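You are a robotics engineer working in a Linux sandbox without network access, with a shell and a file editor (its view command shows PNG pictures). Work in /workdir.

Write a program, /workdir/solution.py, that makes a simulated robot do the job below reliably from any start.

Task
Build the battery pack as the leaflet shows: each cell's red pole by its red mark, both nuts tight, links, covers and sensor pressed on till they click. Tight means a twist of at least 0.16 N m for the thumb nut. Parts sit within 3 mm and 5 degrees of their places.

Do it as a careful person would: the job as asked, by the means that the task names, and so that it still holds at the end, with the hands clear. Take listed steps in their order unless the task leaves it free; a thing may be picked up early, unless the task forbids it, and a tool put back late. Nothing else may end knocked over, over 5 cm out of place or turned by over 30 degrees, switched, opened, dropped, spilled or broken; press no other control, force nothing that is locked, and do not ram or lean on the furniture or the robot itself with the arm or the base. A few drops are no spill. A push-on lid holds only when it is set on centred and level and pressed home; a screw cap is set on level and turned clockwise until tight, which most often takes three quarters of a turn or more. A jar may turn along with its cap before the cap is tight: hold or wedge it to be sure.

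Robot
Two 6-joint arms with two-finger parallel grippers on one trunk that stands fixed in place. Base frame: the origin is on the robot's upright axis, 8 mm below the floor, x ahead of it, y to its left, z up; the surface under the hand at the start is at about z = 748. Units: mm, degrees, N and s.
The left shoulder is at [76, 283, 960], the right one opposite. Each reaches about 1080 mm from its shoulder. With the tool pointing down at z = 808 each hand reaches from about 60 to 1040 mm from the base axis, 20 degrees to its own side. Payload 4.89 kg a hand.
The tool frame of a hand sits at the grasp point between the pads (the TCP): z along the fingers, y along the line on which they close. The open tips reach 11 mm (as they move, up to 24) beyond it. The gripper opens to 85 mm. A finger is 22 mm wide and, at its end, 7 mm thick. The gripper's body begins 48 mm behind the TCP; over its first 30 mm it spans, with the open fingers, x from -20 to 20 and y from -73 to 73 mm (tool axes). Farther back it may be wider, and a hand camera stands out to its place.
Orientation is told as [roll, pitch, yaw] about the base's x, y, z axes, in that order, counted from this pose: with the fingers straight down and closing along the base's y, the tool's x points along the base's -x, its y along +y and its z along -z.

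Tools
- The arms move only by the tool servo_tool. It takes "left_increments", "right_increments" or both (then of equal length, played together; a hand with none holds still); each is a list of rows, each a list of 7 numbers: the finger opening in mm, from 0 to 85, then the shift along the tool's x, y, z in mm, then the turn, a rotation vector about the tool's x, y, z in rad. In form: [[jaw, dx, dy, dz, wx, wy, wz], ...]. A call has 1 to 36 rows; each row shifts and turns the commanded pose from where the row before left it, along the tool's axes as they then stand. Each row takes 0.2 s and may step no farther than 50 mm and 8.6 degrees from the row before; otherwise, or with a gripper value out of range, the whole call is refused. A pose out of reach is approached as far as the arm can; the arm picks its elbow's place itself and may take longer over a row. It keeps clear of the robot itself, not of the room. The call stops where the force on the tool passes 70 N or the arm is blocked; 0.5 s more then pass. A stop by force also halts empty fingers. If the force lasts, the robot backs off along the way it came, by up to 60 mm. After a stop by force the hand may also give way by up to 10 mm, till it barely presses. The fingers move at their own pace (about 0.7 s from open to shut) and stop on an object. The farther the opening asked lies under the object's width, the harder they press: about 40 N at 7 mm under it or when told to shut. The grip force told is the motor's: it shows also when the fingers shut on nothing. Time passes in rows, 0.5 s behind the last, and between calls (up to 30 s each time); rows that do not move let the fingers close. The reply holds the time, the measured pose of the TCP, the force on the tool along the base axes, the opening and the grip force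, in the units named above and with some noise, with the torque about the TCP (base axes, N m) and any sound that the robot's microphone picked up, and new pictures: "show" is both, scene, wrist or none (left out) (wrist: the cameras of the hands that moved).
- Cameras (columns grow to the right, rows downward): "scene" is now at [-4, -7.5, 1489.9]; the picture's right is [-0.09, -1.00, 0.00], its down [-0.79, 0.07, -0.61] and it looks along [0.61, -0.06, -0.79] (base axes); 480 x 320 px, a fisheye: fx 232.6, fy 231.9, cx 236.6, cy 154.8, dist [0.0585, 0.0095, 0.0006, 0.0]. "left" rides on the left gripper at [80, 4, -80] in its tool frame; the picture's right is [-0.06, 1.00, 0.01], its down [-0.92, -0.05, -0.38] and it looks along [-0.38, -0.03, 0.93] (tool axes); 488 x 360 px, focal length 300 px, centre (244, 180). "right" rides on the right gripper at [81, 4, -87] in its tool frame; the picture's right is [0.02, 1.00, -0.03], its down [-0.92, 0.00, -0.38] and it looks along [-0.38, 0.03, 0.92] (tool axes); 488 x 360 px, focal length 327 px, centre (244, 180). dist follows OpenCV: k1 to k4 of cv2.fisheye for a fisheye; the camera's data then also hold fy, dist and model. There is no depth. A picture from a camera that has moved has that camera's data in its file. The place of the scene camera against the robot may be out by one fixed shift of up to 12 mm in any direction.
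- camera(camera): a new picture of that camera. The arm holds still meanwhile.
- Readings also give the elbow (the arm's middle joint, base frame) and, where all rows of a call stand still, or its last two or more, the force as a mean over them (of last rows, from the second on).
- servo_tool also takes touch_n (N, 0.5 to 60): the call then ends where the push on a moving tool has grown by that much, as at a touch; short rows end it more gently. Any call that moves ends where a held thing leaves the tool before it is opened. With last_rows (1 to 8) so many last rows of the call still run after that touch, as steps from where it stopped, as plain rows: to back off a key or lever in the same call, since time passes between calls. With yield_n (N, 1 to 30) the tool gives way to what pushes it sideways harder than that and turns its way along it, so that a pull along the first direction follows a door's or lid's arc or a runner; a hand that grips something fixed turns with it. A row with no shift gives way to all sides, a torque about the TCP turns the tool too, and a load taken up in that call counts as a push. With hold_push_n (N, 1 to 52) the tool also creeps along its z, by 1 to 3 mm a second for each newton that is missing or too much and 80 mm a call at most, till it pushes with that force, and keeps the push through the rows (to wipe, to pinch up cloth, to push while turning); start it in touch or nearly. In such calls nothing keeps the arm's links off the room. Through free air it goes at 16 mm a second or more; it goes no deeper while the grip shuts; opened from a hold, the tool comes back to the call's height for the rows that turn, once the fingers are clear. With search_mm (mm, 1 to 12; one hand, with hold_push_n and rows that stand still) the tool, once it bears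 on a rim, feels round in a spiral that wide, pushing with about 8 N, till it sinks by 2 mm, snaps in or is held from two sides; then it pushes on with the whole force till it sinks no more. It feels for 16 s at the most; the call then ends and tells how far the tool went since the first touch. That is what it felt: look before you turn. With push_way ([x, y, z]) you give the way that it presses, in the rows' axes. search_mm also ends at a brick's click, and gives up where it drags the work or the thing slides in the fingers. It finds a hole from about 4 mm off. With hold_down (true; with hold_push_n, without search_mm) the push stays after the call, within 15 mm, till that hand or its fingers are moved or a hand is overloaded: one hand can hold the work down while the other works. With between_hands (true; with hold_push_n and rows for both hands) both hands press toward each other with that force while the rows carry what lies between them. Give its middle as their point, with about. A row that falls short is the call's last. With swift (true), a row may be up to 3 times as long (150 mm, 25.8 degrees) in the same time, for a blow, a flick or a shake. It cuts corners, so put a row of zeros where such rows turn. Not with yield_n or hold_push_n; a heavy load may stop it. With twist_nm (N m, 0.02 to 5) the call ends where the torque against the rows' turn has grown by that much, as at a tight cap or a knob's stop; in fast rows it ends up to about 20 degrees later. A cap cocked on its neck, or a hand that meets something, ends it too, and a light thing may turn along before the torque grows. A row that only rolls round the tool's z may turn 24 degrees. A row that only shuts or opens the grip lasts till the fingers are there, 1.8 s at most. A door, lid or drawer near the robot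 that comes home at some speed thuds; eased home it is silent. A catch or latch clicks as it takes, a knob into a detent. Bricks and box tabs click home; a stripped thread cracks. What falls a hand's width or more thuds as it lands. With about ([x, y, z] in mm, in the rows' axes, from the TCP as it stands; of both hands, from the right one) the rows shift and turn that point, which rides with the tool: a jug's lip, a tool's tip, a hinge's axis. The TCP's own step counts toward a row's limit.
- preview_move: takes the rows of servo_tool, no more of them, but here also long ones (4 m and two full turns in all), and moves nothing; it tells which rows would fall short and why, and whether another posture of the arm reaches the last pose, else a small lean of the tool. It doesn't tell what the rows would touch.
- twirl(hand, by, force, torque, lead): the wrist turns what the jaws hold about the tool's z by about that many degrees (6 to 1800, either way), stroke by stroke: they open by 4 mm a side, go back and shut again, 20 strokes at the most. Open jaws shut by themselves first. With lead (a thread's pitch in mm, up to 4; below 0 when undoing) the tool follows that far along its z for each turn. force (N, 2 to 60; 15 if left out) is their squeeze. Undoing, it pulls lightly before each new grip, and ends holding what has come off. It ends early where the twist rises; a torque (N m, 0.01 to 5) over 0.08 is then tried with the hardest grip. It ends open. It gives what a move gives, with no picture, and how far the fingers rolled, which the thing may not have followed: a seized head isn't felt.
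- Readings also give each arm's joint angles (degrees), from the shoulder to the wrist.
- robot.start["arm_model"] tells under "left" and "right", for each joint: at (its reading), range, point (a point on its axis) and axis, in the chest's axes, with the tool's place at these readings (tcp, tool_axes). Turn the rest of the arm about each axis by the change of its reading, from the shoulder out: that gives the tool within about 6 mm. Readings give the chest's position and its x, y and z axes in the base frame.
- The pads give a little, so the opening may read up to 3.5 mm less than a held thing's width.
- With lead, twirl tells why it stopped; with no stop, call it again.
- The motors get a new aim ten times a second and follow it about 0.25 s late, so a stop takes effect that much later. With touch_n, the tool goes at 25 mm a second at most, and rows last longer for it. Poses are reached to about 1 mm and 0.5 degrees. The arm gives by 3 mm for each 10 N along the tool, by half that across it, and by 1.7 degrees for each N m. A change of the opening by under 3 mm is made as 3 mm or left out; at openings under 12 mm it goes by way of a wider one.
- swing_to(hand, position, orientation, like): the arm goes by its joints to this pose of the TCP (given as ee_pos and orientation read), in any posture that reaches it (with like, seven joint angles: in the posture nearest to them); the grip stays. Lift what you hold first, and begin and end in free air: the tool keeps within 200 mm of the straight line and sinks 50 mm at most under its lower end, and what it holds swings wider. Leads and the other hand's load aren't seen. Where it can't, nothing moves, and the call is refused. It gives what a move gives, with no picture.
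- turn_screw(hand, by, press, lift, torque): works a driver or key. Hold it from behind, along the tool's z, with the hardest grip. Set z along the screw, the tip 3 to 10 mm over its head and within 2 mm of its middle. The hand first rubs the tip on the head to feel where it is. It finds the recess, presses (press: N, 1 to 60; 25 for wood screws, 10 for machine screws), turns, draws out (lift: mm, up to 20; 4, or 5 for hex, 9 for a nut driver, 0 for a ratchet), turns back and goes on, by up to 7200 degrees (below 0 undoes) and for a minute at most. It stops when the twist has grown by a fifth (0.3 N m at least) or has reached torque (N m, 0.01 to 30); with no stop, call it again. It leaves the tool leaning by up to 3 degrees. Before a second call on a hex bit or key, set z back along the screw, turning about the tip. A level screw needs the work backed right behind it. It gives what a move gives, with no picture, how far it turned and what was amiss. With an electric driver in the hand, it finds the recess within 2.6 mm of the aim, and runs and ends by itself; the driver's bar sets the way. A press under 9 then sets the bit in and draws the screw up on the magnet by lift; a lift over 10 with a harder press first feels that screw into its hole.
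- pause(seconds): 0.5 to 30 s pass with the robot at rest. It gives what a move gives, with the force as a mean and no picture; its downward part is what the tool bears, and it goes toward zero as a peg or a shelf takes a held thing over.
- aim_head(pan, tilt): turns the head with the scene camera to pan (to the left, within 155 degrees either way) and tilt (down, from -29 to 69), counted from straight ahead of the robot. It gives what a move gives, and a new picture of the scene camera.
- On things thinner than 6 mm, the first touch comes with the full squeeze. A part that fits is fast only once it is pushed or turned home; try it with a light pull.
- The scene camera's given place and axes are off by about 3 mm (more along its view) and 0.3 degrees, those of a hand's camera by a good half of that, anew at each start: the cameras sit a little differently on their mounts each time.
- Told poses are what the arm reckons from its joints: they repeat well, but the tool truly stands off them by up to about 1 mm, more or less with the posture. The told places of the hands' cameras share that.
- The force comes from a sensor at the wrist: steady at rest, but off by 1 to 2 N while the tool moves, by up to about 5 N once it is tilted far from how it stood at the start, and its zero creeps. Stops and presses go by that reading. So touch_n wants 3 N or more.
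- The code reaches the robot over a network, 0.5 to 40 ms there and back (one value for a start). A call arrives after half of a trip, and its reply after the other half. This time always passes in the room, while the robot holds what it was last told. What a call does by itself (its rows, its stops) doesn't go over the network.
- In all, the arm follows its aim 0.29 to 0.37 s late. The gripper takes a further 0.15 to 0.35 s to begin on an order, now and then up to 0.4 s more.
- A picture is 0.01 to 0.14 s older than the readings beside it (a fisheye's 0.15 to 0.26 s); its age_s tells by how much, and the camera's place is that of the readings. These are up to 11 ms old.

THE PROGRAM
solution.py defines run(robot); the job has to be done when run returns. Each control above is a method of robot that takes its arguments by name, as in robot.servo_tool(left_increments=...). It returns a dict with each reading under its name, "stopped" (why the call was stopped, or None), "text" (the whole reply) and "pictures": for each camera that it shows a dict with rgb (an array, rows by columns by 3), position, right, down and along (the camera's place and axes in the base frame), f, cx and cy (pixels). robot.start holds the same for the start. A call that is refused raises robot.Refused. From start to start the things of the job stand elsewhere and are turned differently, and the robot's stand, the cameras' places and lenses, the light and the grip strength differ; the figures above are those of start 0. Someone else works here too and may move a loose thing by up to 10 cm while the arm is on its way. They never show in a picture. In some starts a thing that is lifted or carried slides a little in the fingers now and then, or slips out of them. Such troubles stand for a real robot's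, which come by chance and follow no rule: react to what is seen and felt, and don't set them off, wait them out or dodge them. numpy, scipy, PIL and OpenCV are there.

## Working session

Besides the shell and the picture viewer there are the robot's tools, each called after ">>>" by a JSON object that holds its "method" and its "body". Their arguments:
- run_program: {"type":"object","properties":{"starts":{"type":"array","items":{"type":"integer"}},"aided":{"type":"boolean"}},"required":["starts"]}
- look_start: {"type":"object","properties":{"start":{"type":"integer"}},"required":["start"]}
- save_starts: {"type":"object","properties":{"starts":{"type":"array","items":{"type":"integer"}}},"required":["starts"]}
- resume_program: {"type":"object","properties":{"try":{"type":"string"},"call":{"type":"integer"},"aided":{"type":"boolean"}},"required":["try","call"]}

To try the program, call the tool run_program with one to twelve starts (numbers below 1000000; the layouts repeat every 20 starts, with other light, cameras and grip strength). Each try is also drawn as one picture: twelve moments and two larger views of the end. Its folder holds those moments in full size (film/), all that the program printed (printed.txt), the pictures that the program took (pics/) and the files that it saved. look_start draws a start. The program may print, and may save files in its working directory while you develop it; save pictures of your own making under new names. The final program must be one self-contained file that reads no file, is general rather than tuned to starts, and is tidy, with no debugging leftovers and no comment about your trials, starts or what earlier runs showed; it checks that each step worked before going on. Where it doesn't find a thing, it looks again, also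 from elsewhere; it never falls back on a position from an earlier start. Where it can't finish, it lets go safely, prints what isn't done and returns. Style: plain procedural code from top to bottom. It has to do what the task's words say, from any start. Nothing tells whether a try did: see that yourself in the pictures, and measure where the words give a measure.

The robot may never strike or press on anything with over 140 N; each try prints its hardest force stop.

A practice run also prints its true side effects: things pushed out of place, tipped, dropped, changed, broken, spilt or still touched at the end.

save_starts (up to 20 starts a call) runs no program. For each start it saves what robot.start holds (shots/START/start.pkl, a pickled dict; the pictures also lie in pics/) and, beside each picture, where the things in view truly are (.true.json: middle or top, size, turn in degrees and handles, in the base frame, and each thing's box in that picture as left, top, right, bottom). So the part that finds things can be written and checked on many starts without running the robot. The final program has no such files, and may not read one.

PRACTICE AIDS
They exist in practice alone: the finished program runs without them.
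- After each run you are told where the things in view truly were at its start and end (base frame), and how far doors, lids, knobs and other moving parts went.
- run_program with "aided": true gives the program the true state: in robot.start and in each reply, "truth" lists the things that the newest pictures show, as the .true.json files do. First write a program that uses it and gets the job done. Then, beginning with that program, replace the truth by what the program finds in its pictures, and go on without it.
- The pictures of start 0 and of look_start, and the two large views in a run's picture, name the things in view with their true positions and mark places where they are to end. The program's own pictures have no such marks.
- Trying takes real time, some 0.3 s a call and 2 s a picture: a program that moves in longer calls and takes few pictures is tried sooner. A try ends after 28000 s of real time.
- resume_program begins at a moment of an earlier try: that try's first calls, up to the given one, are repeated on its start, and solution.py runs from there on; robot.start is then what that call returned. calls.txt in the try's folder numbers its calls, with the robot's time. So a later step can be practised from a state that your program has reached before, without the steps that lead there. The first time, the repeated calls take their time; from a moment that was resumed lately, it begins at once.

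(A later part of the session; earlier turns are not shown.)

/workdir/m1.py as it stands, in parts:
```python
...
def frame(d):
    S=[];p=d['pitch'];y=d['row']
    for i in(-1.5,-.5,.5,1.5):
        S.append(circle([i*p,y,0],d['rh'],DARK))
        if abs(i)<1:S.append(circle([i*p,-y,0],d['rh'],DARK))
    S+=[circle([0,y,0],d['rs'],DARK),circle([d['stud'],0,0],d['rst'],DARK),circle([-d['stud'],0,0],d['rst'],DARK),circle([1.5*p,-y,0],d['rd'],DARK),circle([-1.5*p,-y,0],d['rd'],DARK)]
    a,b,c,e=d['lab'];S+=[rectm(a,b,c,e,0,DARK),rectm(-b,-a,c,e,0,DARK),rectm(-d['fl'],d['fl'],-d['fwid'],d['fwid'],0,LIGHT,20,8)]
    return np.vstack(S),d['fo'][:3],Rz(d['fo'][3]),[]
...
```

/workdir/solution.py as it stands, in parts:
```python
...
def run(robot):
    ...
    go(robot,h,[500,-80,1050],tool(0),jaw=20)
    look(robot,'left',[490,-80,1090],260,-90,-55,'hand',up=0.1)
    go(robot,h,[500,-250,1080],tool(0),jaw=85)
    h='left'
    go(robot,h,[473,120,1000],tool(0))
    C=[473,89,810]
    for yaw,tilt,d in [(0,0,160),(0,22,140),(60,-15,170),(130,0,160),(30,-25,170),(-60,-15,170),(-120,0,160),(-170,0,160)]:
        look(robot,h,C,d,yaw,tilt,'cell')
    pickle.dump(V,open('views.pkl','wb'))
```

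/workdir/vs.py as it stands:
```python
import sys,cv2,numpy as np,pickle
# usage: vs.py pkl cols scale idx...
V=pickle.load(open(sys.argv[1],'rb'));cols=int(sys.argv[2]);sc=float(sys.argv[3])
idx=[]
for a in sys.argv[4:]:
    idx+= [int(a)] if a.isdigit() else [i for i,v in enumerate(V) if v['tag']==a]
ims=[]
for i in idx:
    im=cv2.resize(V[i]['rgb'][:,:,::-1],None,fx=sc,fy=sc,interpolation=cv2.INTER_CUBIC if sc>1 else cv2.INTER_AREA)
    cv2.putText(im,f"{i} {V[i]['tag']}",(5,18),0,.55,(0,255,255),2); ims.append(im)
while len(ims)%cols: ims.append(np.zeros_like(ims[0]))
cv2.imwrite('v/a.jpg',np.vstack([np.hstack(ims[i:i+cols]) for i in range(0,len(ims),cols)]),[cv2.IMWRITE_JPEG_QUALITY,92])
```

View /workdir/v/a.jpg

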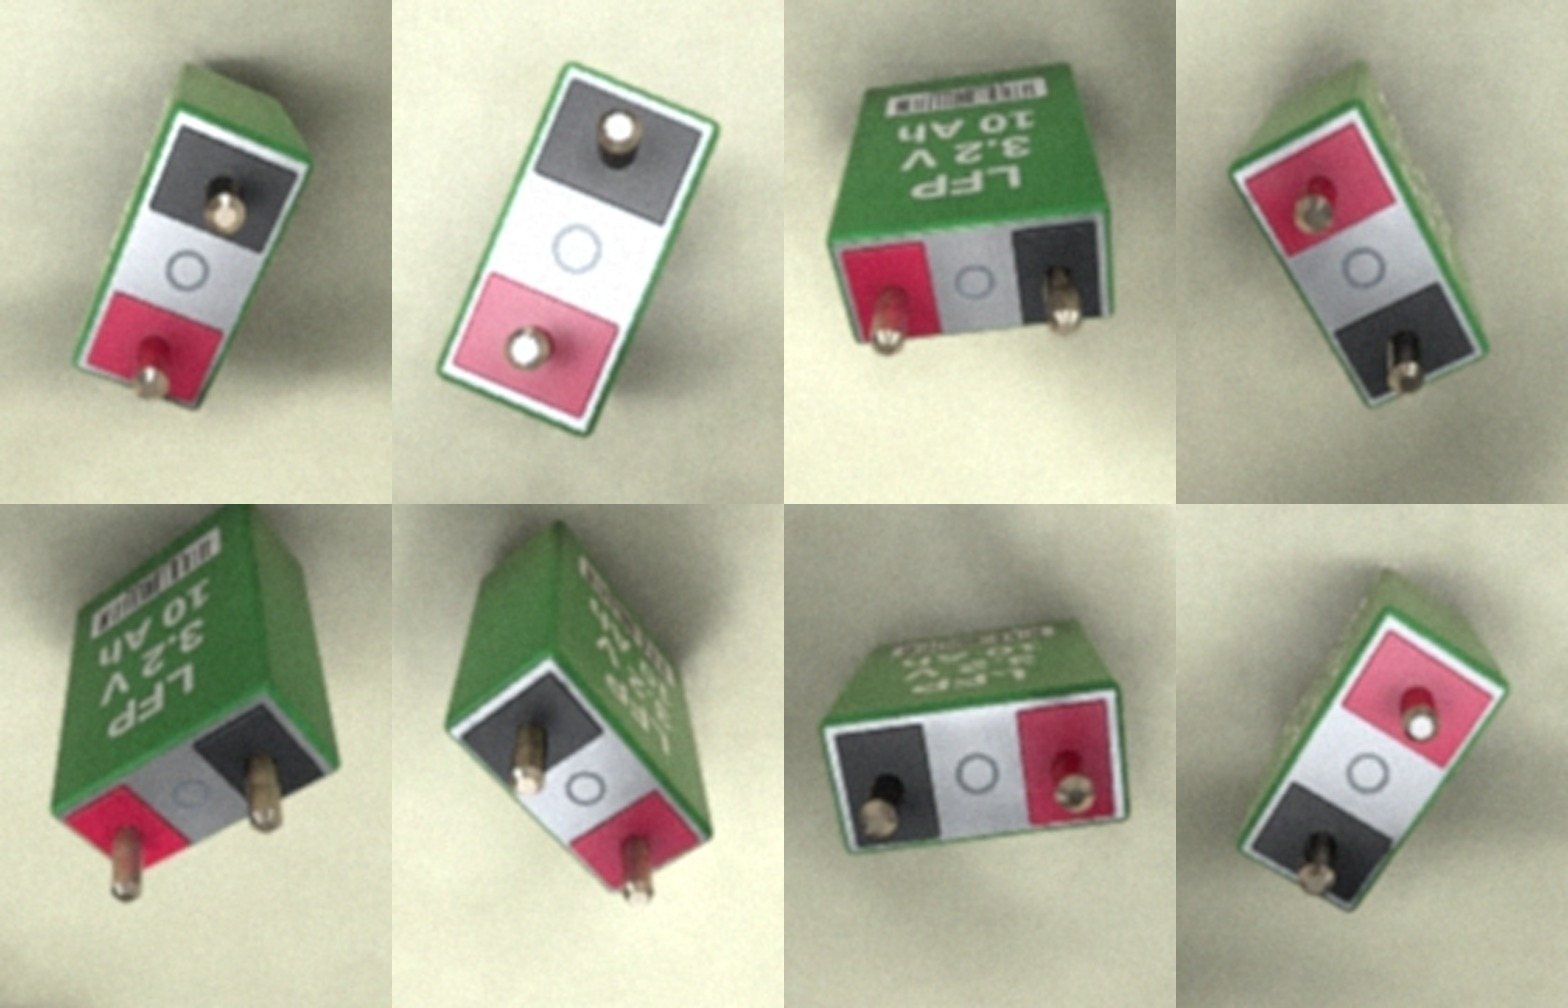

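```bash
cd /workdir && mkdir -p src
cat > src/10_motion.py <<'E'
"""Builds the battery pack: barriers, cells, top frame, nuts, links, sensor and covers.

Lengths are in mm and angles in degrees. A pose is a 4 x 4 matrix in the base frame.
"""
import cv2
import numpy as np
from scipy import ndimage
from scipy.spatial.transform import Rotation

HANDS = ("left", "right")
UP = np.array([0.0, 0.0, 1.0])
DOWNWARD = np.diag([-1.0, 1.0, -1.0, 1.0])
STATE = {}


class Trouble(Exception):
    """A step did not work out; the text says what was seen or felt."""


# ---------------------------------------------------------------- poses

def shift(x=0.0, y=0.0, z=0.0):
    pose = np.eye(4)
    pose[:3, 3] = x, y, z
    return pose


def spin(x=0.0, y=0.0, z=0.0):
    """The turn by a rotation vector."""
    pose = np.eye(4)
    pose[:3, :3] = cv2.Rodrigues(np.radians([x, y, z]))[0]
    return pose


def inverse(pose):
    result = np.eye(4)
    result[:3, :3] = pose[:3, :3].T
    result[:3, 3] = -pose[:3, :3].T @ pose[:3, 3]
    return result


def apply(pose, points):
    return np.asarray(points, float) @ pose[:3, :3].T + pose[:3, 3]


def turn_of(pose):
    return Rotation.from_matrix(pose[:3, :3]).as_rotvec(degrees=True)


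def unit(vectors):
    vectors = np.asarray(vectors, float)
    return vectors / np.maximum(np.linalg.norm(vectors, axis=-1, keepdims=True), 1e-9)


def heading(vector):
    return float(np.degrees(np.arctan2(vector[1], vector[0])))


def angle_between(first, second):
    return float(np.degrees(np.arccos(np.clip(unit(first) @ unit(second), -1, 1))))


def apart(first, second):
    """Distance and angle between two poses."""
    step = inverse(first) @ second
    return float(np.linalg.norm(step[:3, 3])), float(np.linalg.norm(turn_of(step)))


def raised(pose, height):
    return shift(z=height) @ pose


def moved_to(pose, position):
    result = pose.copy()
    result[:3, 3] = position
    return result


# ---------------------------------------------------------------- the arms

def arm_dimensions(start, hand):
    model = start["arm_model"][hand]
    points, across = np.array(model["point"]), np.array(model["axis"][1])
    flat = points - np.outer(points @ across, across)
    return {"base": points[0] + start["chest position"],
            "upper": np.linalg.norm(flat[3] - flat[0]),
            "fore": np.linalg.norm(flat[4] - flat[3]),
            "side": (points[6] - points[0]) @ across,
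            "wrist": np.linalg.norm(points[6] - points[5]),
            "tool": np.linalg.norm(model["tcp"] - points[6])}


def posture(hand, pose):
    """Where elbow and wrist stand for a tool pose, and the slack left before a joint's limit."""
    arm = STATE[hand]["arm"]
    along = pose[:3, 2]
    head = pose[:3, 3] - arm["tool"] * along
    out = head - arm["base"]
    azimuth = np.arctan2(out[1], out[0]) - np.arcsin(np.clip(arm["side"] / np.hypot(*out[:2]), -1, 1))
    ahead = np.array([np.cos(azimuth), np.sin(azimuth), 0.0])
    across = np.array([-ahead[1], ahead[0], 0.0])
    link = unit(np.cross(along, across))
    knuckle = head - arm["wrist"] * link
    wrist = knuckle - arm["side"] * across
    far, high = (wrist - arm["base"]) @ ahead, wrist[2] - arm["base"][2]
    span = np.hypot(far, high)
    bend = (span ** 2 + arm["upper"] ** 2 - arm["fore"] ** 2) / (2 * span * arm["upper"])
    rise = np.arctan2(high, far) + np.arccos(np.clip(bend, -1, 1))
    elbow = arm["base"] + arm["upper"] * (np.cos(rise) * ahead + np.sin(rise) * UP)
    roll = float(np.degrees(np.arctan2(link @ pose[:3, 1], -link @ pose[:3, 0])))
    slack = min(arm["upper"] + arm["fore"] - 5 - span, far - 190, 4 * (164 - abs(roll)),
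                4 * (62 - abs(angle_between(along, across) - 90)))
    return {"joints": np.array([elbow, wrist, knuckle, head]), "roll": roll, "slack": slack}


def with_roll(hand, pose, roll):
    return pose @ spin(z=roll - posture(hand, pose)["roll"])


def tip_reach(opening):
    """How far the finger tips stand beyond the grasp point."""
    return float(np.interp(opening, [0, 6, 15, 25, 35, 45, 55, 70, 85],
                           [23.7, 24.0, 24.0, 23.6, 22.8, 21.5, 19.6, 16.0, 10.7]))


def note(reply):
    """Keeps the readings and pictures of a reply."""
    for hand in HANDS:
        side = STATE[hand]
        if hand + "_ee_pos" in reply:
            pose = shift(*reply[hand + "_ee_pos"])
            pose[:3, :3] = Rotation.from_euler("xyz", reply[hand + "_orientation"], degrees=True).as_matrix()
            side["pose"] = pose @ DOWNWARD
            side["opening"] = reply[hand + "_grip_width"]
            side["force"] = np.array(reply[hand + "_ft_force"])
        if hand in reply.get("pictures", {}):
            side["view"] = make_view(hand, reply["pictures"][hand])
    return reply


def play(paths, **options):
    """Leads each hand through its list of poses and keeps track of the commanded pose."""
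    count = max(len(path) for path in paths.values())
    show = options.pop("show", None)
    for first in range(0, count, 36):
        rows = {}
        for hand, path in paths.items():
            side = STATE[hand]
            rows[hand + "_increments"] = []
            for index in range(first, min(first + 36, count)):
                goal = path[min(index, len(path) - 1)]
                step = inverse(side["aim"]) @ goal
                row = np.round(np.r_[side["jaw"], step[:3, 3], np.radians(turn_of(step))], 7)
                rows[hand + "_increments"].append(row.tolist())
                side["aim"] = goal
        if show and first + 36 >= count:
            options["show"] = show
        reply = note(STATE["robot"].servo_tool(**rows, **options))
        if reply["stopped"]:
            break
    for hand in paths:
        side = STATE[hand]
        distance, angle = apart(side["aim"], side["pose"])
        if reply["stopped"] or "hold_push_n" in options or distance > 3 or angle > 2:
            side["aim"] = side["pose"]
    return reply


def straight(start, goal, pace=40.0):
    """Poses along a straight line, at most pace mm apart."""
    distance, angle = apart(start, goal)
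    count = int(max(1, np.ceil(distance / pace), np.ceil(angle / 8)))
    turn = turn_of(inverse(start) @ goal)
    return [moved_to(start @ spin(*turn * share), start[:3, 3] + share * (goal[:3, 3] - start[:3, 3]))
            for share in np.arange(1, count + 1) / count]


def sweep(hand, start, goal, pace=40.0):
    """Like straight, but the wrist turns the way round that its last joint allows."""
    first, last = posture(hand, start)["roll"], posture(hand, goal)["roll"]
    lean = unit(np.cross(start[:3, 2], goal[:3, 2])) * angle_between(start[:3, 2], goal[:3, 2])
    distance = np.linalg.norm(goal[:3, 3] - start[:3, 3])
    count = int(max(1, np.ceil(distance / pace), np.ceil(np.hypot(last - first, np.linalg.norm(lean)) / 7)))
    path = [start]
    for share in np.arange(1, count + 1) / count:
        pose = moved_to(spin(*lean * share) @ start, start[:3, 3] + share * (goal[:3, 3] - start[:3, 3]))
        path += straight(path[-1], with_roll(hand, pose, first + share * (last - first)), pace + 1)
    return path[1:]


E
cat > src/20_view.py <<'E'
# ---------------------------------------------------------------- pictures

def make_view(hand, picture):
    """A hand camera's picture with what is needed to measure in it."""
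    told = shift(*picture["position"])
    told[:3, :3] = np.array([picture["right"], picture["down"], picture["along"]]).T
    return {"hand": hand, "rgb": np.asarray(picture["rgb"]), "told": told, "f": picture["f"],
            "centre": np.array([picture["cx"] - 0.5, picture["cy"] - 0.5]),
            "tool": STATE[hand]["pose"], "opening": STATE[hand]["opening"]}


E
cat > dev_survey.py <<'E'
import pickle
def begin(robot):
    STATE['robot']=robot
    for h in HANDS: STATE[h]={'arm':arm_dimensions(robot.start,h),'jaw':85}
    note(robot.start)
    for h in HANDS:
        STATE[h]['aim']=STATE[h]['pose'];STATE[h]['mount']=inverse(STATE[h]['pose'])@STATE[h]['view']['told']
V=[]
def look(h,T,dist,yaw,tilt,tag,up=.1):
    m=STATE[h]['mount'];R=spin(z=yaw)@spin(y=tilt)@DOWNWARD
    g=moved_to(R,np.array(T)-R[:3,:3]@apply(m,unit([0,-up,1])*dist))
    r=play({h:sweep(h,STATE[h]['aim'],g)+[g]*3},show='wrist')
    print(tag,np.round(apart(g,STATE[h]['pose']),1),round(posture(h,g)['roll']),r[h+'_joint angles'][-1],np.round(posture(h,g)['joints'][0]-r[h+'_elbow']),r['stopped'])
    V.append(dict(STATE[h]['view'],tag=tag))
def run(robot):
    begin(robot)
    T={}
    for h in HANDS: V.append(dict(STATE[h]['view'],tag='start'))
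    play({h:straight(STATE[h]['aim'],raised(STATE[h]['aim'],1110-STATE[h]['aim'][2,3])) for h in HANDS})
    for x,yaw,lean,ys in ((400,0,0,(110,330,550)),(620,0,0,(550,330,110)),(830,120,-22,(130,330,530))):
        for y in ys:
            P={}
            for h,sg,yy in(('left',-1,y),('right',1,y-660)):
                g=shift(x,yy,1110)@spin(y=lean)@spin(z=sg*yaw)@DOWNWARD
                P[h]=sweep(h,STATE[h]['aim'],g)+[g]*3
                if posture(h,g)['slack']<0: print('slack',h,x,y,posture(h,g)['slack'])
            r=play(P,show='wrist')
            for h in HANDS:
                V.append(dict(STATE[h]['view'],tag='survey'))
                if apart(P[h][-1],STATE[h]['pose'])[0]>1.5: print('off',h,x,y,apart(P[h][-1],STATE[h]['pose']))
            for t in r['truth']:
                if not any(u['name']==t['name'] and np.linalg.norm(np.subtract(u['centre'],t['centre']))<8 for u in T.values()): T[len(T)]=t
    c=[t for t in T.values() if t['name']=='pack case']
    if c:
        C=c[0]['centre']
        for h,o,sg in(('left','right',-1),('right','left',1)):
            g=shift(500,sg*450,1110)@DOWNWARD
            play({o:straight(STATE[o]['aim'],raised(STATE[o]['aim'],1110-STATE[o]['aim'][2,3]))})
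            play({o:sweep(o,STATE[o]['aim'],g)})
    pickle.dump((V,list(T.values()),{k:v for k,v in robot.start.items() if k!='truth'}),open('survey.pkl','wb'))
    print(len(T),sorted(set(t['name'] for t in T.values())))
E
python3 - <<'E'
import re
s=open('/workdir/dev_survey.py').read()
a=s.index("    c=[t for t in T.values() if t['name']=='pack case']");b=s.index("    pickle.dump")
open('/workdir/dev_survey.py','w').write(s[:a]+s[b:])
E
cat src/10_motion.py src/20_view.py dev_survey.py > solution.py
```

```text
(no output)
```

>>> {"method": "run_program", "body": {"starts": [0,8], "aided": true}}

```text
start 0: the program ran to its end; ended at 26 s after 10 calls; force stops 0; side effects: none; picture: runs/008_start0/film.png
truly, at the start (base frame, mm): prismatic cell middle [713.0, 130.0, 793.0], turned -71.0 degrees; prismatic cell middle [473.0, 89.0, 793.0], turned -116.0 degrees; prismatic cell middle [702.0, 271.0, 793.0], turned 66.0 degrees; prismatic cell middle [607.0, 364.0, 793.0], turned 93.0 degrees; heat barrier middle [773.0, 305.0, 783.0], turned -86.0 degrees; heat barrier middle [776.0, 261.0, 783.0], turned -86.0 degrees; heat barrier middle [779.0, 217.0, 783.0], turned -86.0 degrees; top frame middle [581.0, -174.0, 751.0], turned -105.0 degrees; thumb nut middle [679.0, -181.0, 755.0], turned -115.0 degrees; thumb nut middle [782.0, -239.0, 755.0], turned 26.0 degrees; cell link middle [771.0, -99.0, 755.0], turned -91.0 degrees; cell link middle [834.0, -200.0, 755.0], turned 140.0 degrees; cell link middle [911.0, -336.0, 755.0], turned 111.0 degrees; pole cover middle [807.0, -370.0, 756.0], turned 135.0 degrees; temperature sensor middle [868.0, -28.0, 754.0], turned -58.0 degrees; paper towel roll middle [638.0, -437.0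, 863.0], turned -131.0 degrees
truly, at the end (base frame, mm): prismatic cell middle [713.0, 130.0, 793.0], turned -71.0 degrees; prismatic cell middle [473.0, 89.0, 793.0], turned -116.0 degrees; prismatic cell middle [702.0, 271.0, 793.0], turned 66.0 degrees; prismatic cell middle [607.0, 364.0, 793.0], turned 93.0 degrees; heat barrier middle [773.0, 305.0, 783.0], turned -86.0 degrees; heat barrier middle [776.0, 261.0, 783.0], turned -86.0 degrees; heat barrier middle [779.0, 217.0, 783.0], turned -86.0 degrees; top frame middle [581.0, -174.0, 751.0], turned -105.0 degrees; thumb nut middle [679.0, -181.0, 755.0], turned -115.0 degrees; thumb nut middle [782.0, -239.0, 755.0], turned 26.0 degrees; cell link middle [771.0, -99.0, 755.0], turned -91.0 degrees; cell link middle [834.0, -200.0, 755.0], turned 140.0 degrees; cell link middle [911.0, -336.0, 755.0], turned 111.0 degrees; pole cover middle [807.0, -370.0, 756.0], turned 135.0 degrees; temperature sensor middle [868.0, -28.0, 754.0], turned -58.0 degrees; label carton middle [1011.0, 427.0, 786.0], turned -88.0 degrees
slack left 400 330 -6.416960662880427
slack right 400 330 -6.251599548601462
off left 400 550 (46.90010660968691, 0.806225674074474)
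off right 400 550 (32.10778721743371, 0.8944257378829505)
off left 620 550 (196.91696219472817, 0.10000000000000002)
off right 620 550 (192.6615166555065, 0.5096961168056107)
off left 830 530 (55.101633369619826, 0.04506224951465327)
off right 830 530 (36.608332384854755, 0.04506224951465327)
19 ['cell link', 'heat barrier', 'label carton', 'pack case', 'paper towel roll', 'pole cover', 'prismatic cell', 'temperature sensor', 'thumb nut', 'top frame']

start 8: the program ran to its end; ended at 27 s after 10 calls; force stops 0; side effects: none; picture: runs/008_start8/film.png
truly, at the start (base frame, mm): prismatic cell middle [950.0, -94.0, 779.0], turned 74.0 degrees; prismatic cell middle [782.0, -40.0, 779.0], turned 164.0 degrees; prismatic cell middle [1002.0, -228.0, 779.0], turned 79.0 degrees; prismatic cell middle [897.0, -296.0, 779.0], turned 12.0 degrees; heat barrier middle [769.0, -249.0, 769.0], turned 95.0 degrees; heat barrier middle [766.0, -205.0, 769.0], turned 95.0 degrees; heat barrier middle [762.0, -161.0, 769.0], turned 95.0 degrees; top frame middle [891.0, 302.0, 746.0], turned 108.0 degrees; thumb nut middle [774.0, 222.0, 741.0], turned -121.0 degrees; thumb nut middle [661.0, 97.0, 741.0], turned 65.0 degrees; cell link middle [634.0, 163.0, 740.0], turned 1.0 degrees; cell link middle [757.0, 352.0, 740.0], turned -139.0 degrees; cell link middle [584.0, 378.0, 740.0], turned -23.0 degrees; pole cover middle [738.0, 217.0, 743.0], turned 75.0 degrees; pole cover middle [677.0, 289.0, 741.0], turned -29.0 degrees; temperature sensor middle [708.0, 88.0, 744.0], turned -118.0 degrees
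truly, at the end (base frame, mm): prismatic cell middle [950.0, -94.0, 779.0], turned 74.0 degrees; prismatic cell middle [782.0, -40.0, 779.0], turned 164.0 degrees; prismatic cell middle [1002.0, -228.0, 779.0], turned 79.0 degrees; prismatic cell middle [897.0, -296.0, 779.0], turned 12.0 degrees; heat barrier middle [769.0, -249.0, 769.0], turned 95.0 degrees; heat barrier middle [766.0, -205.0, 769.0], turned 95.0 degrees; heat barrier middle [762.0, -161.0, 769.0], turned 95.0 degrees; top frame middle [891.0, 302.0, 746.0], turned 108.0 degrees; thumb nut middle [774.0, 222.0, 741.0], turned -121.0 degrees; thumb nut middle [661.0, 97.0, 741.0], turned 65.0 degrees; cell link middle [634.0, 163.0, 740.0], turned 1.0 degrees; cell link middle [757.0, 352.0, 740.0], turned -139.0 degrees; cell link middle [584.0, 378.0, 740.0], turned -23.0 degrees; pole cover middle [738.0, 217.0, 743.0], turned 75.0 degrees; pole cover middle [677.0, 289.0, 741.0], turned -29.0 degrees; temperature sensor middle [708.0, 88.0, 744.0], turned -118.0 degrees
slack left 400 330 -6.395527013958969
slack right 400 330 -6.473986060602414
off left 620 110 (76.40235598461608, 0.7144470721034972)
off right 620 110 (91.70403480763535, 0.1731546681208627)
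off left 830 130 (172.95768268567892, 96.1551373473853)
off right 830 130 (184.54414106115635, 96.54621307220866)
19 ['cell link', 'foot pad carton', 'grommet carton', 'heat barrier', 'leaflet', 'pole cover', 'prismatic cell', 'temperature sensor', 'thumb nut', 'top frame']
```

```bash
cd /workdir; ls runs; sed -i "s/^V=pickle.load(open(sys.argv\[1\],'rb'));/V=pickle.load(open(sys.argv[1],'rb'));V=V[0] if isinstance(V,tuple) else V;/" vs.py; python3 vs.py runs/*_start8/survey.pkl 4 0.8 start survey
```

```text
002_start1
003_start0
004_start0
005_start0
007_start0
008_start0
008_start8
```

View /workdir/v/a.jpg

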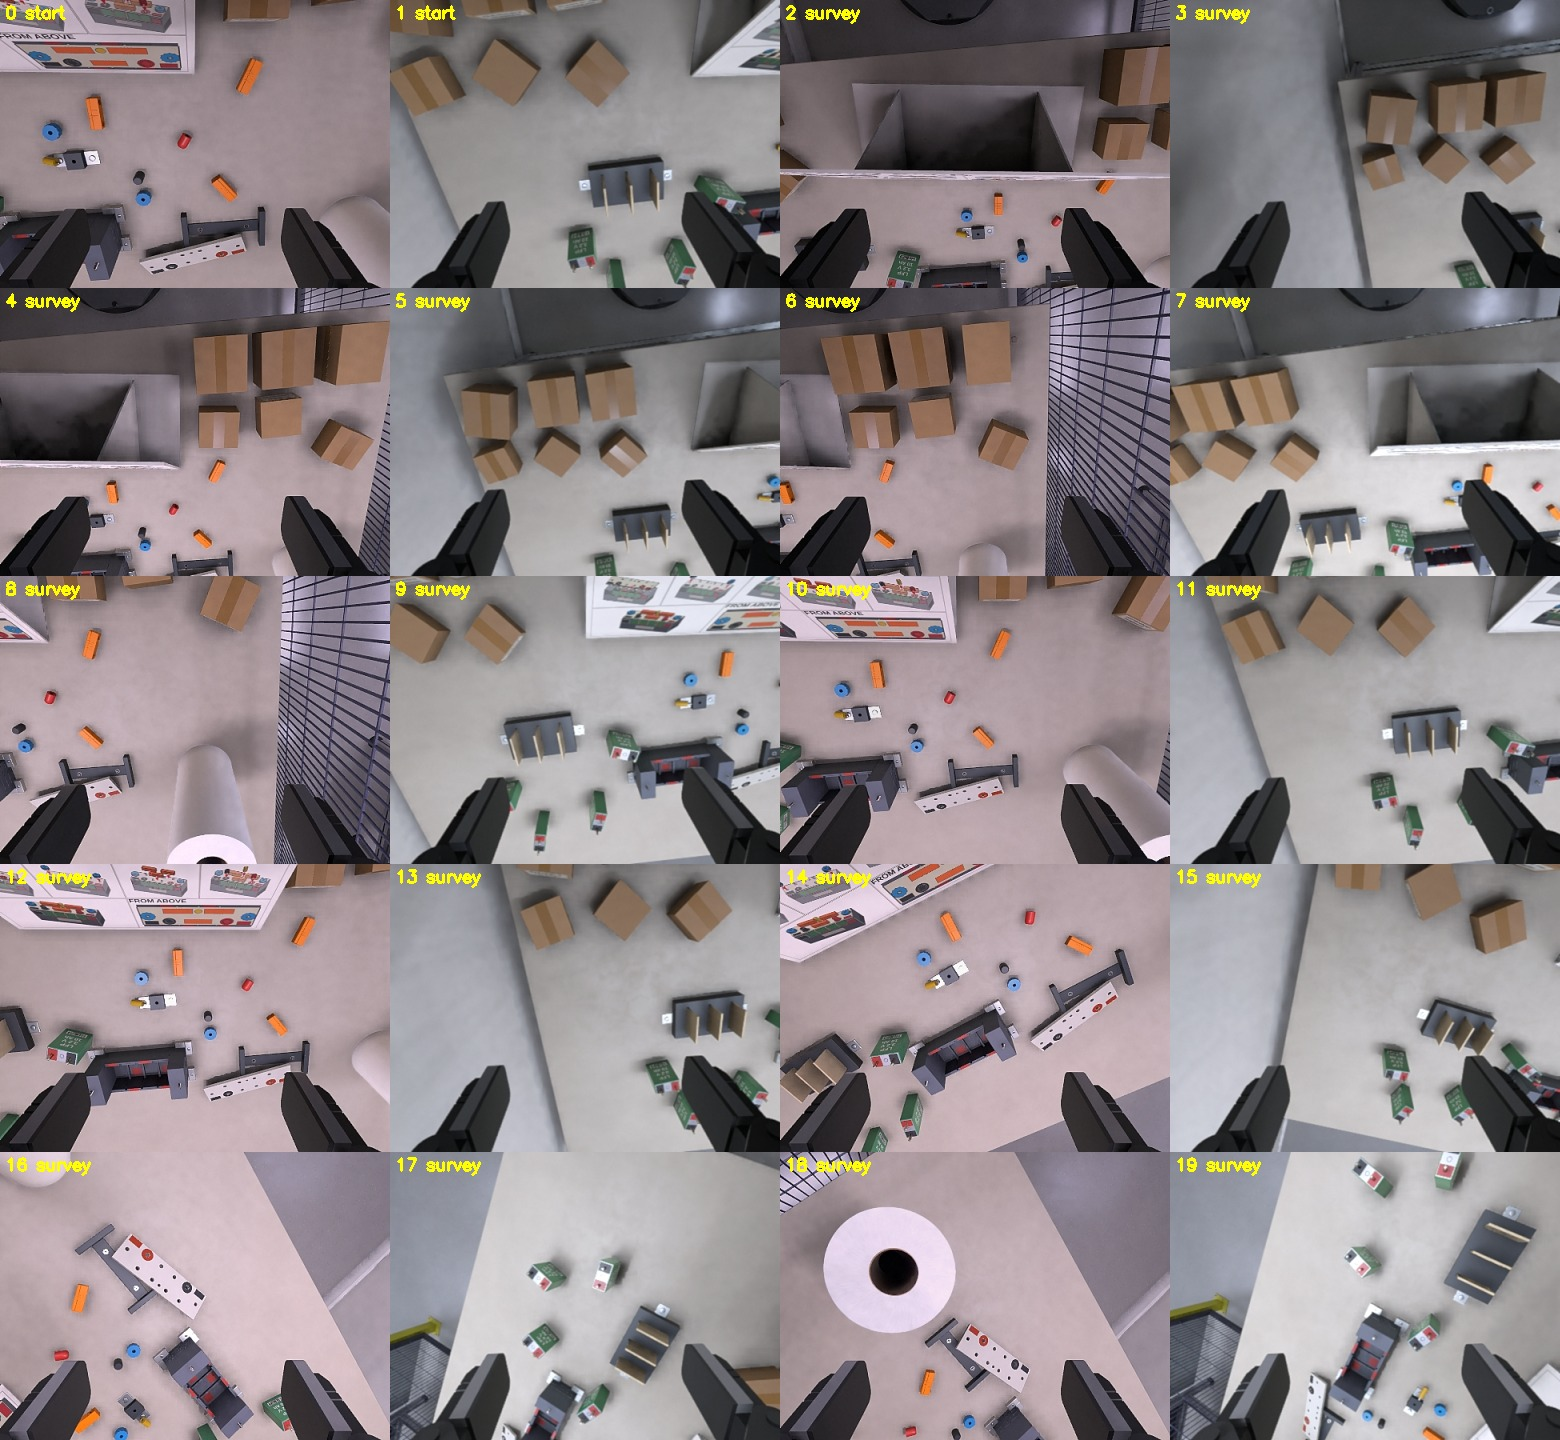

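```bash
cd /workdir
cat > dev_survey.py <<'E'
import pickle
def begin(robot):
    STATE['robot']=robot
    for h in HANDS: STATE[h]={'arm':arm_dimensions(robot.start,h),'jaw':85}
    note(robot.start)
    for h in HANDS:
        STATE[h]['aim']=STATE[h]['pose'];STATE[h]['mount']=inverse(STATE[h]['pose'])@STATE[h]['view']['told']
V=[]
def eye_pose(h,eye,T):
    a=unit(np.subtract(T,eye));best=None
    for roll in range(0,360,15):
        c=shift(*eye)@spin(*unit(np.cross(-UP,a))*angle_between(-UP,a))@DOWNWARD@spin(z=roll)@spin(x=-6)
        g=c@inverse(STATE[h]['mount']);g[:3,:3]=Rotation.from_matrix(g[:3,:3]).as_matrix();p=posture(h,g)
        cost=10*max(0,15-p['slack'])+.5*angle_between(g[:3,2],-UP)+.1*abs(p['roll']-posture(h,STATE[h]['aim'])['roll'])
        if best is None or cost<best[0]:best=(cost,g,p['slack'])
    return best[1],best[2]
def run(robot):
    begin(robot)
    T={}
    def keep(r):
        if r['stopped']:print(r['stopped'])
        for t in r['truth']:
            if not any(u['name']==t['name'] and np.linalg.norm(np.subtract(u['centre'],t['centre']))<8 for u in T.values()): T[len(T)]=t
    for h in HANDS: V.append(dict(STATE[h]['view'],tag='start'))
    play({h:straight(STATE[h]['aim'],raised(STATE[h]['aim'],1130-STATE[h]['aim'][2,3])) for h in HANDS})
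    side=[(100,130),(290,0),(290,440)]
    for k,(x,z,ax) in enumerate(((830,1250,880),(600,1370,760),(380,1380,560))):
        for i in (range(3) if k%2==0 else range(2,-1,-1)):
            P={}
            for h,sg,(y,ay) in(('left',1,side[i]),('right',-1,side[2-i])):
                g,s=eye_pose(h,[x,sg*y,z],[ax,sg*ay,800])
                P[h]=sweep(h,STATE[h]['aim'],g)+[g]*3
                if s<0: print('slack',h,x,y,s)
            r=play(P,show='wrist');keep(r)
            for h in HANDS:
                V.append(dict(STATE[h]['view'],tag='survey'))
                if apart(P[h][-1],STATE[h]['pose'])[0]>1.5: print('off',h,x,i,apart(P[h][-1],STATE[h]['pose']))
    pickle.dump((V,list(T.values()),{k:v for k,v in robot.start.items() if k!='truth'}),open('survey.pkl','wb'))
E
cat src/10_motion.py src/20_view.py dev_survey.py > solution.py
```

```text
(no output)
```

>>> {"method": "run_program", "body": {"starts": [3], "aided": true}}

```text
start 3: the program ran to its end; ended at 27 s after 10 calls; force stops 0; side effects: none; picture: runs/009_start3/film.png
truly, at the start (base frame, mm): prismatic cell middle [476.0, 239.0, 783.0], turned -113.0 degrees; prismatic cell middle [544.0, 334.0, 783.0], turned -29.0 degrees; prismatic cell middle [430.0, 351.0, 783.0], turned 39.0 degrees; prismatic cell middle [520.0, 463.0, 783.0], turned -114.0 degrees; heat barrier middle [650.0, 440.0, 774.0], turned -86.0 degrees; heat barrier middle [653.0, 396.0, 774.0], turned -86.0 degrees; heat barrier middle [657.0, 353.0, 774.0], turned -86.0 degrees; top frame middle [488.0, -120.0, 742.0], turned -71.0 degrees; thumb nut middle [677.0, -55.0, 746.0], turned 144.0 degrees; thumb nut middle [822.0, -126.0, 746.0], turned -26.0 degrees; cell link middle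 [776.0, 52.0, 746.0], turned -94.0 degrees; cell link middle [753.0, -92.0, 746.0], turned -159.0 degrees; cell link middle [665.0, -134.0, 746.0], turned -166.0 degrees; pole cover middle [750.0, -174.0, 747.0], turned -163.0 degrees; pole cover middle [797.0, -228.0, 747.0], turned 28.0 degrees; temperature sensor middle [624.0, -28.0, 745.0], turned -96.0 degrees
truly, at the end (base frame, mm): prismatic cell middle [476.0, 239.0, 783.0], turned -113.0 degrees; prismatic cell middle [544.0, 334.0, 783.0], turned -29.0 degrees; prismatic cell middle [430.0, 351.0, 783.0], turned 39.0 degrees; prismatic cell middle [520.0, 463.0, 783.0], turned -114.0 degrees; heat barrier middle [650.0, 440.0, 774.0], turned -86.0 degrees; heat barrier middle [653.0, 396.0, 774.0], turned -86.0 degrees; heat barrier middle [657.0, 353.0, 774.0], turned -86.0 degrees; top frame middle [488.0, -120.0, 742.0], turned -71.0 degrees; thumb nut middle [677.0, -55.0, 746.0], turned 144.0 degrees; thumb nut middle [822.0, -126.0, 746.0], turned -26.0 degrees; cell link middle [776.0, 52.0, 746.0], turned -94.0 degrees; cell link middle [753.0, -92.0, 746.0], turned -159.0 degrees; cell link middle [665.0, -134.0, 746.0], turned -166.0 degrees; pole cover middle [750.0, -174.0, 747.0], turned -163.0 degrees; pole cover middle [797.0, -228.0, 747.0], turned 28.0 degrees; temperature sensor middle [624.0, -28.0, 745.0], turned -96.0 degrees
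off left 830 0 (84.66116012658632, 11.005850859556274)
off right 830 0 (73.68975017282612, 9.58567168200031)
off left 830 1 (54.42964593415076, 87.11576623247865)
off right 830 1 (105.98737416151833, 113.4478013056633)
off left 830 2 (138.836703707383, 32.885234754703184)
off right 830 2 (138.49064672760215, 11.823805967872929)
off left 600 0 (3.8596684091169315, 1.3842995077210727)
off right 600 0 (30.410209343899922, 22.692922425054665)
off left 380 2 (1.5431138285531523, 0.054805273187223495)
```

```bash
cd /workdir; python3 vs.py runs/*_start3/survey.pkl 4 0.75 survey
```

```text
(no output)
```

View /workdir/v/a.jpg

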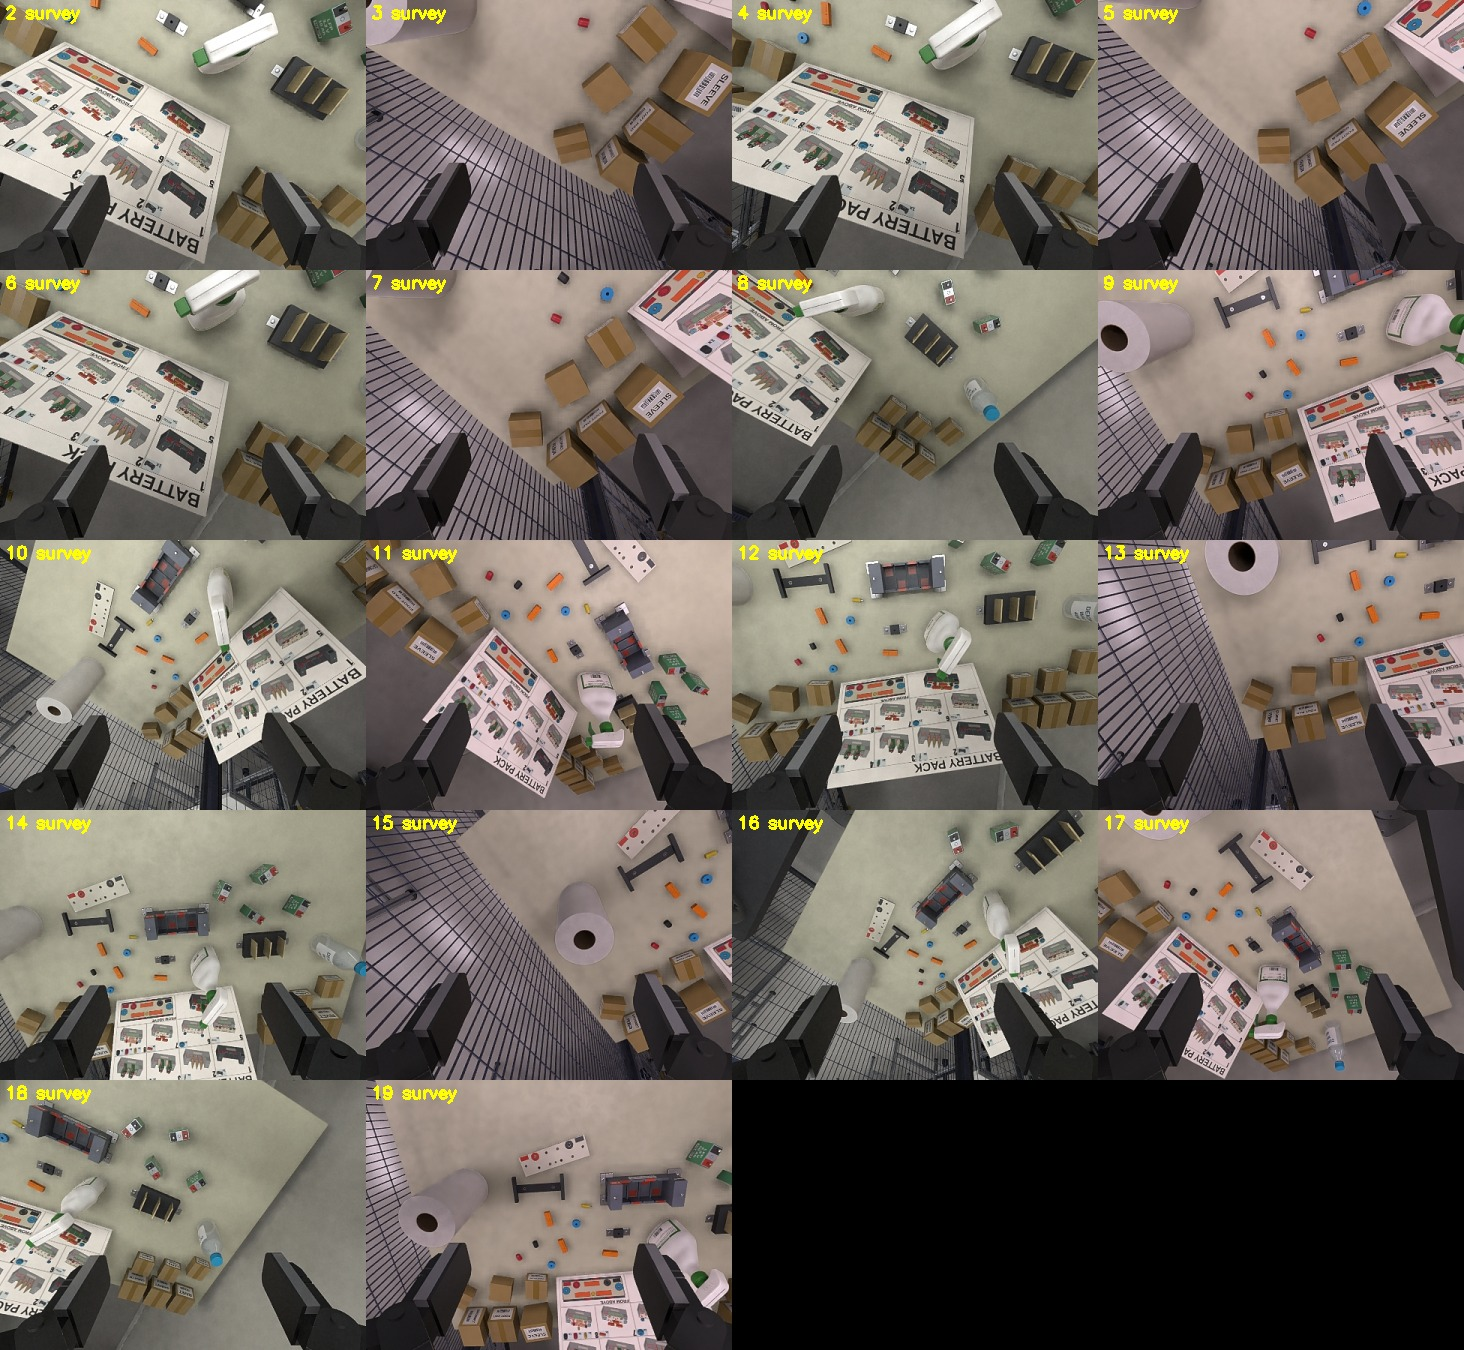

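```bash
cd /workdir && python3 - <<'E'
s=open('dev_survey.py').read()
s=s.replace("print('off',h,x,i,apart(P[h][-1],STATE[h]['pose']))","print('off',h,x,i,np.round(apart(P[h][-1],STATE[h]['pose'])),[round(posture(h,g)['slack']) for g in P[h]],r[h+'_joint angles'],[l for l in r['text'].split('\\n') if not l.startswith(('left_','right_','chest','head','time'))])")
open('dev_survey.py','w').write(s)
E
cat src/10_motion.py src/20_view.py dev_survey.py > solution.py
```

```text
(no output)
```

>>> {"method": "run_program", "body": {"starts": [3], "aided": true}}

```text
start 3: the program ran to its end; ended at 29 s after 10 calls; force stops 0; side effects: none; picture: runs/010_start3/film.png
truly, at the start (base frame, mm): prismatic cell middle [476.0, 239.0, 783.0], turned -113.0 degrees; prismatic cell middle [544.0, 334.0, 783.0], turned -29.0 degrees; prismatic cell middle [430.0, 351.0, 783.0], turned 39.0 degrees; prismatic cell middle [520.0, 463.0, 783.0], turned -114.0 degrees; heat barrier middle [650.0, 440.0, 774.0], turned -86.0 degrees; heat barrier middle [653.0, 396.0, 774.0], turned -86.0 degrees; heat barrier middle [657.0, 353.0, 774.0], turned -86.0 degrees; top frame middle [488.0, -120.0, 742.0], turned -71.0 degrees; thumb nut middle [677.0, -55.0, 746.0], turned 144.0 degrees; thumb nut middle [822.0, -126.0, 746.0], turned -26.0 degrees; cell link middle [776.0, 52.0, 746.0], turned -94.0 degrees; cell link middle [753.0, -92.0, 746.0], turned -159.0 degrees; cell link middle [665.0, -134.0, 746.0], turned -166.0 degrees; pole cover middle [750.0, -174.0, 747.0], turned -163.0 degrees; pole cover middle [797.0, -228.0, 747.0], turned 28.0 degrees; temperature sensor middle [624.0, -28.0, 745.0], turned -96.0 degrees
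truly, at the end (base frame, mm): prismatic cell middle [476.0, 239.0, 783.0], turned -113.0 degrees; prismatic cell middle [544.0, 334.0, 783.0], turned -29.0 degrees; prismatic cell middle [430.0, 351.0, 783.0], turned 39.0 degrees; prismatic cell middle [520.0, 463.0, 783.0], turned -114.0 degrees; heat barrier middle [650.0, 440.0, 774.0], turned -86.0 degrees; heat barrier middle [653.0, 396.0, 774.0], turned -86.0 degrees; heat barrier middle [657.0, 353.0, 774.0], turned -86.0 degrees; top frame middle [488.0, -120.0, 742.0], turned -71.0 degrees; thumb nut middle [677.0, -55.0, 746.0], turned 144.0 degrees; thumb nut middle [822.0, -126.0, 746.0], turned -26.0 degrees; cell link middle [776.0, 52.0, 746.0], turned -94.0 degrees; cell link middle [753.0, -92.0, 746.0], turned -159.0 degrees; cell link middle [665.0, -134.0, 746.0], turned -166.0 degrees; pole cover middle [750.0, -174.0, 747.0], turned -163.0 degrees; pole cover middle [797.0, -228.0, 747.0], turned 28.0 degrees; temperature sensor middle [624.0, -28.0, 745.0], turned -96.0 degrees
120.0, -220.0]"]
off left 830 1 [54. 86.] [81, 77, 74, 71, 68, 65, 62, 59, 55, 52, 49, 46, 43, 40, 40, 40, 40] [3.3, 57.1, 0.0, 1.1, 54.0, 81.1, 27.7] ['left hand out of reach, approached as far as the arm can: row 2 (row 2: joint 3 at its end (1 is at the shoulder); short by 4.0 mm and 3.0 degrees)', "left joints allow a turn about the tool's z of: [200.0, -140.0]", "right joints allow a turn about the tool's z of: [140.0, -210.0]"]
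off right 830 1 [106. 114.] [110, 107, 104, 101, 97, 94, 90, 87, 84, 80, 77, 73, 70, 66, 63, 59, 56, 52, 52, 52, 52] [-2.0, 43.2, 0.0, 26.7, 66.3, 86.4, 34.5] ['left hand out of reach, approached as far as the arm can: row 2 (row 2: joint 3 at its end (1 is at the shoulder); short by 4.0 mm and 3.0 degrees)', "left joints allow a turn about the tool's z of: [200.0, -140.0]", "right joints allow a turn about the tool's z of: [140.0, -210.0]"]
off left 830 2 [139.  33.] [80, 76, 72, 67, 62, 62, 62, 62] [2.1, 56.4, 0.0, 2.1, 54.7, 82.5, 31.7] ['left hand out of reach, approached as far as the arm can: row 1 (row 1: joint 3 at its end (1 is at the shoulder); short by 11.0 mm and 3.0 degrees)', "left joints allow a turn about the tool's z of: [200.0, -140.0]", "right joints allow a turn about the tool's z of: [130.0, -210.0]"]
off right 830 2 [138.  12.] [90, 72, 54, 35, 16, 16, 16, 16] [-0.2, 50.7, 0.0, 12.9, 58.9, 84.0, 37.1] ['left hand out of reach, approached as far as the arm can: row 1 (row 1: joint 3 at its end (1 is at the shoulder); short by 11.0 mm and 3.0 degrees)', "left joints allow a turn about the tool's z of: [200.0, -140.0]", "right joints allow a turn about the tool's z of: [130.0, -210.0]"]
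off left 600 0 [4. 1.] [146, 140, 135, 128, 122, 115, 107, 99, 91, 91, 91, 91] [16.3, 44.0, 0.0, 3.7, 44.7, 91.7, 16.4] ['left hand out of reach, approached as far as the arm can: row 9 (row 9: joint 3 at its end (1 is at the shoulder); short by 4.0 mm and 1.0 degrees)', "left joints allow a turn about the tool's z of: [190.0, -150.0]", "right joints allow a turn about the tool's z of: [170.0, -180.0]"]
off right 600 0 [31. 22.] [155, 154, 154, 154, 153, 153, 152, 152, 151, 150, 150, 149, 149, 149, 149] [-2.1, 21.7, 0.0, 41.0, 59.0, 88.9, 5.7] ['left hand out of reach, approached as far as the arm can: row 9 (row 9: joint 3 at its end (1 is at the shoulder); short by 4.0 mm and 1.0 degrees)', "left joints allow a turn about the tool's z of: [190.0, -150.0]", "right joints allow a turn about the tool's z of: [170.0, -180.0]"]
```

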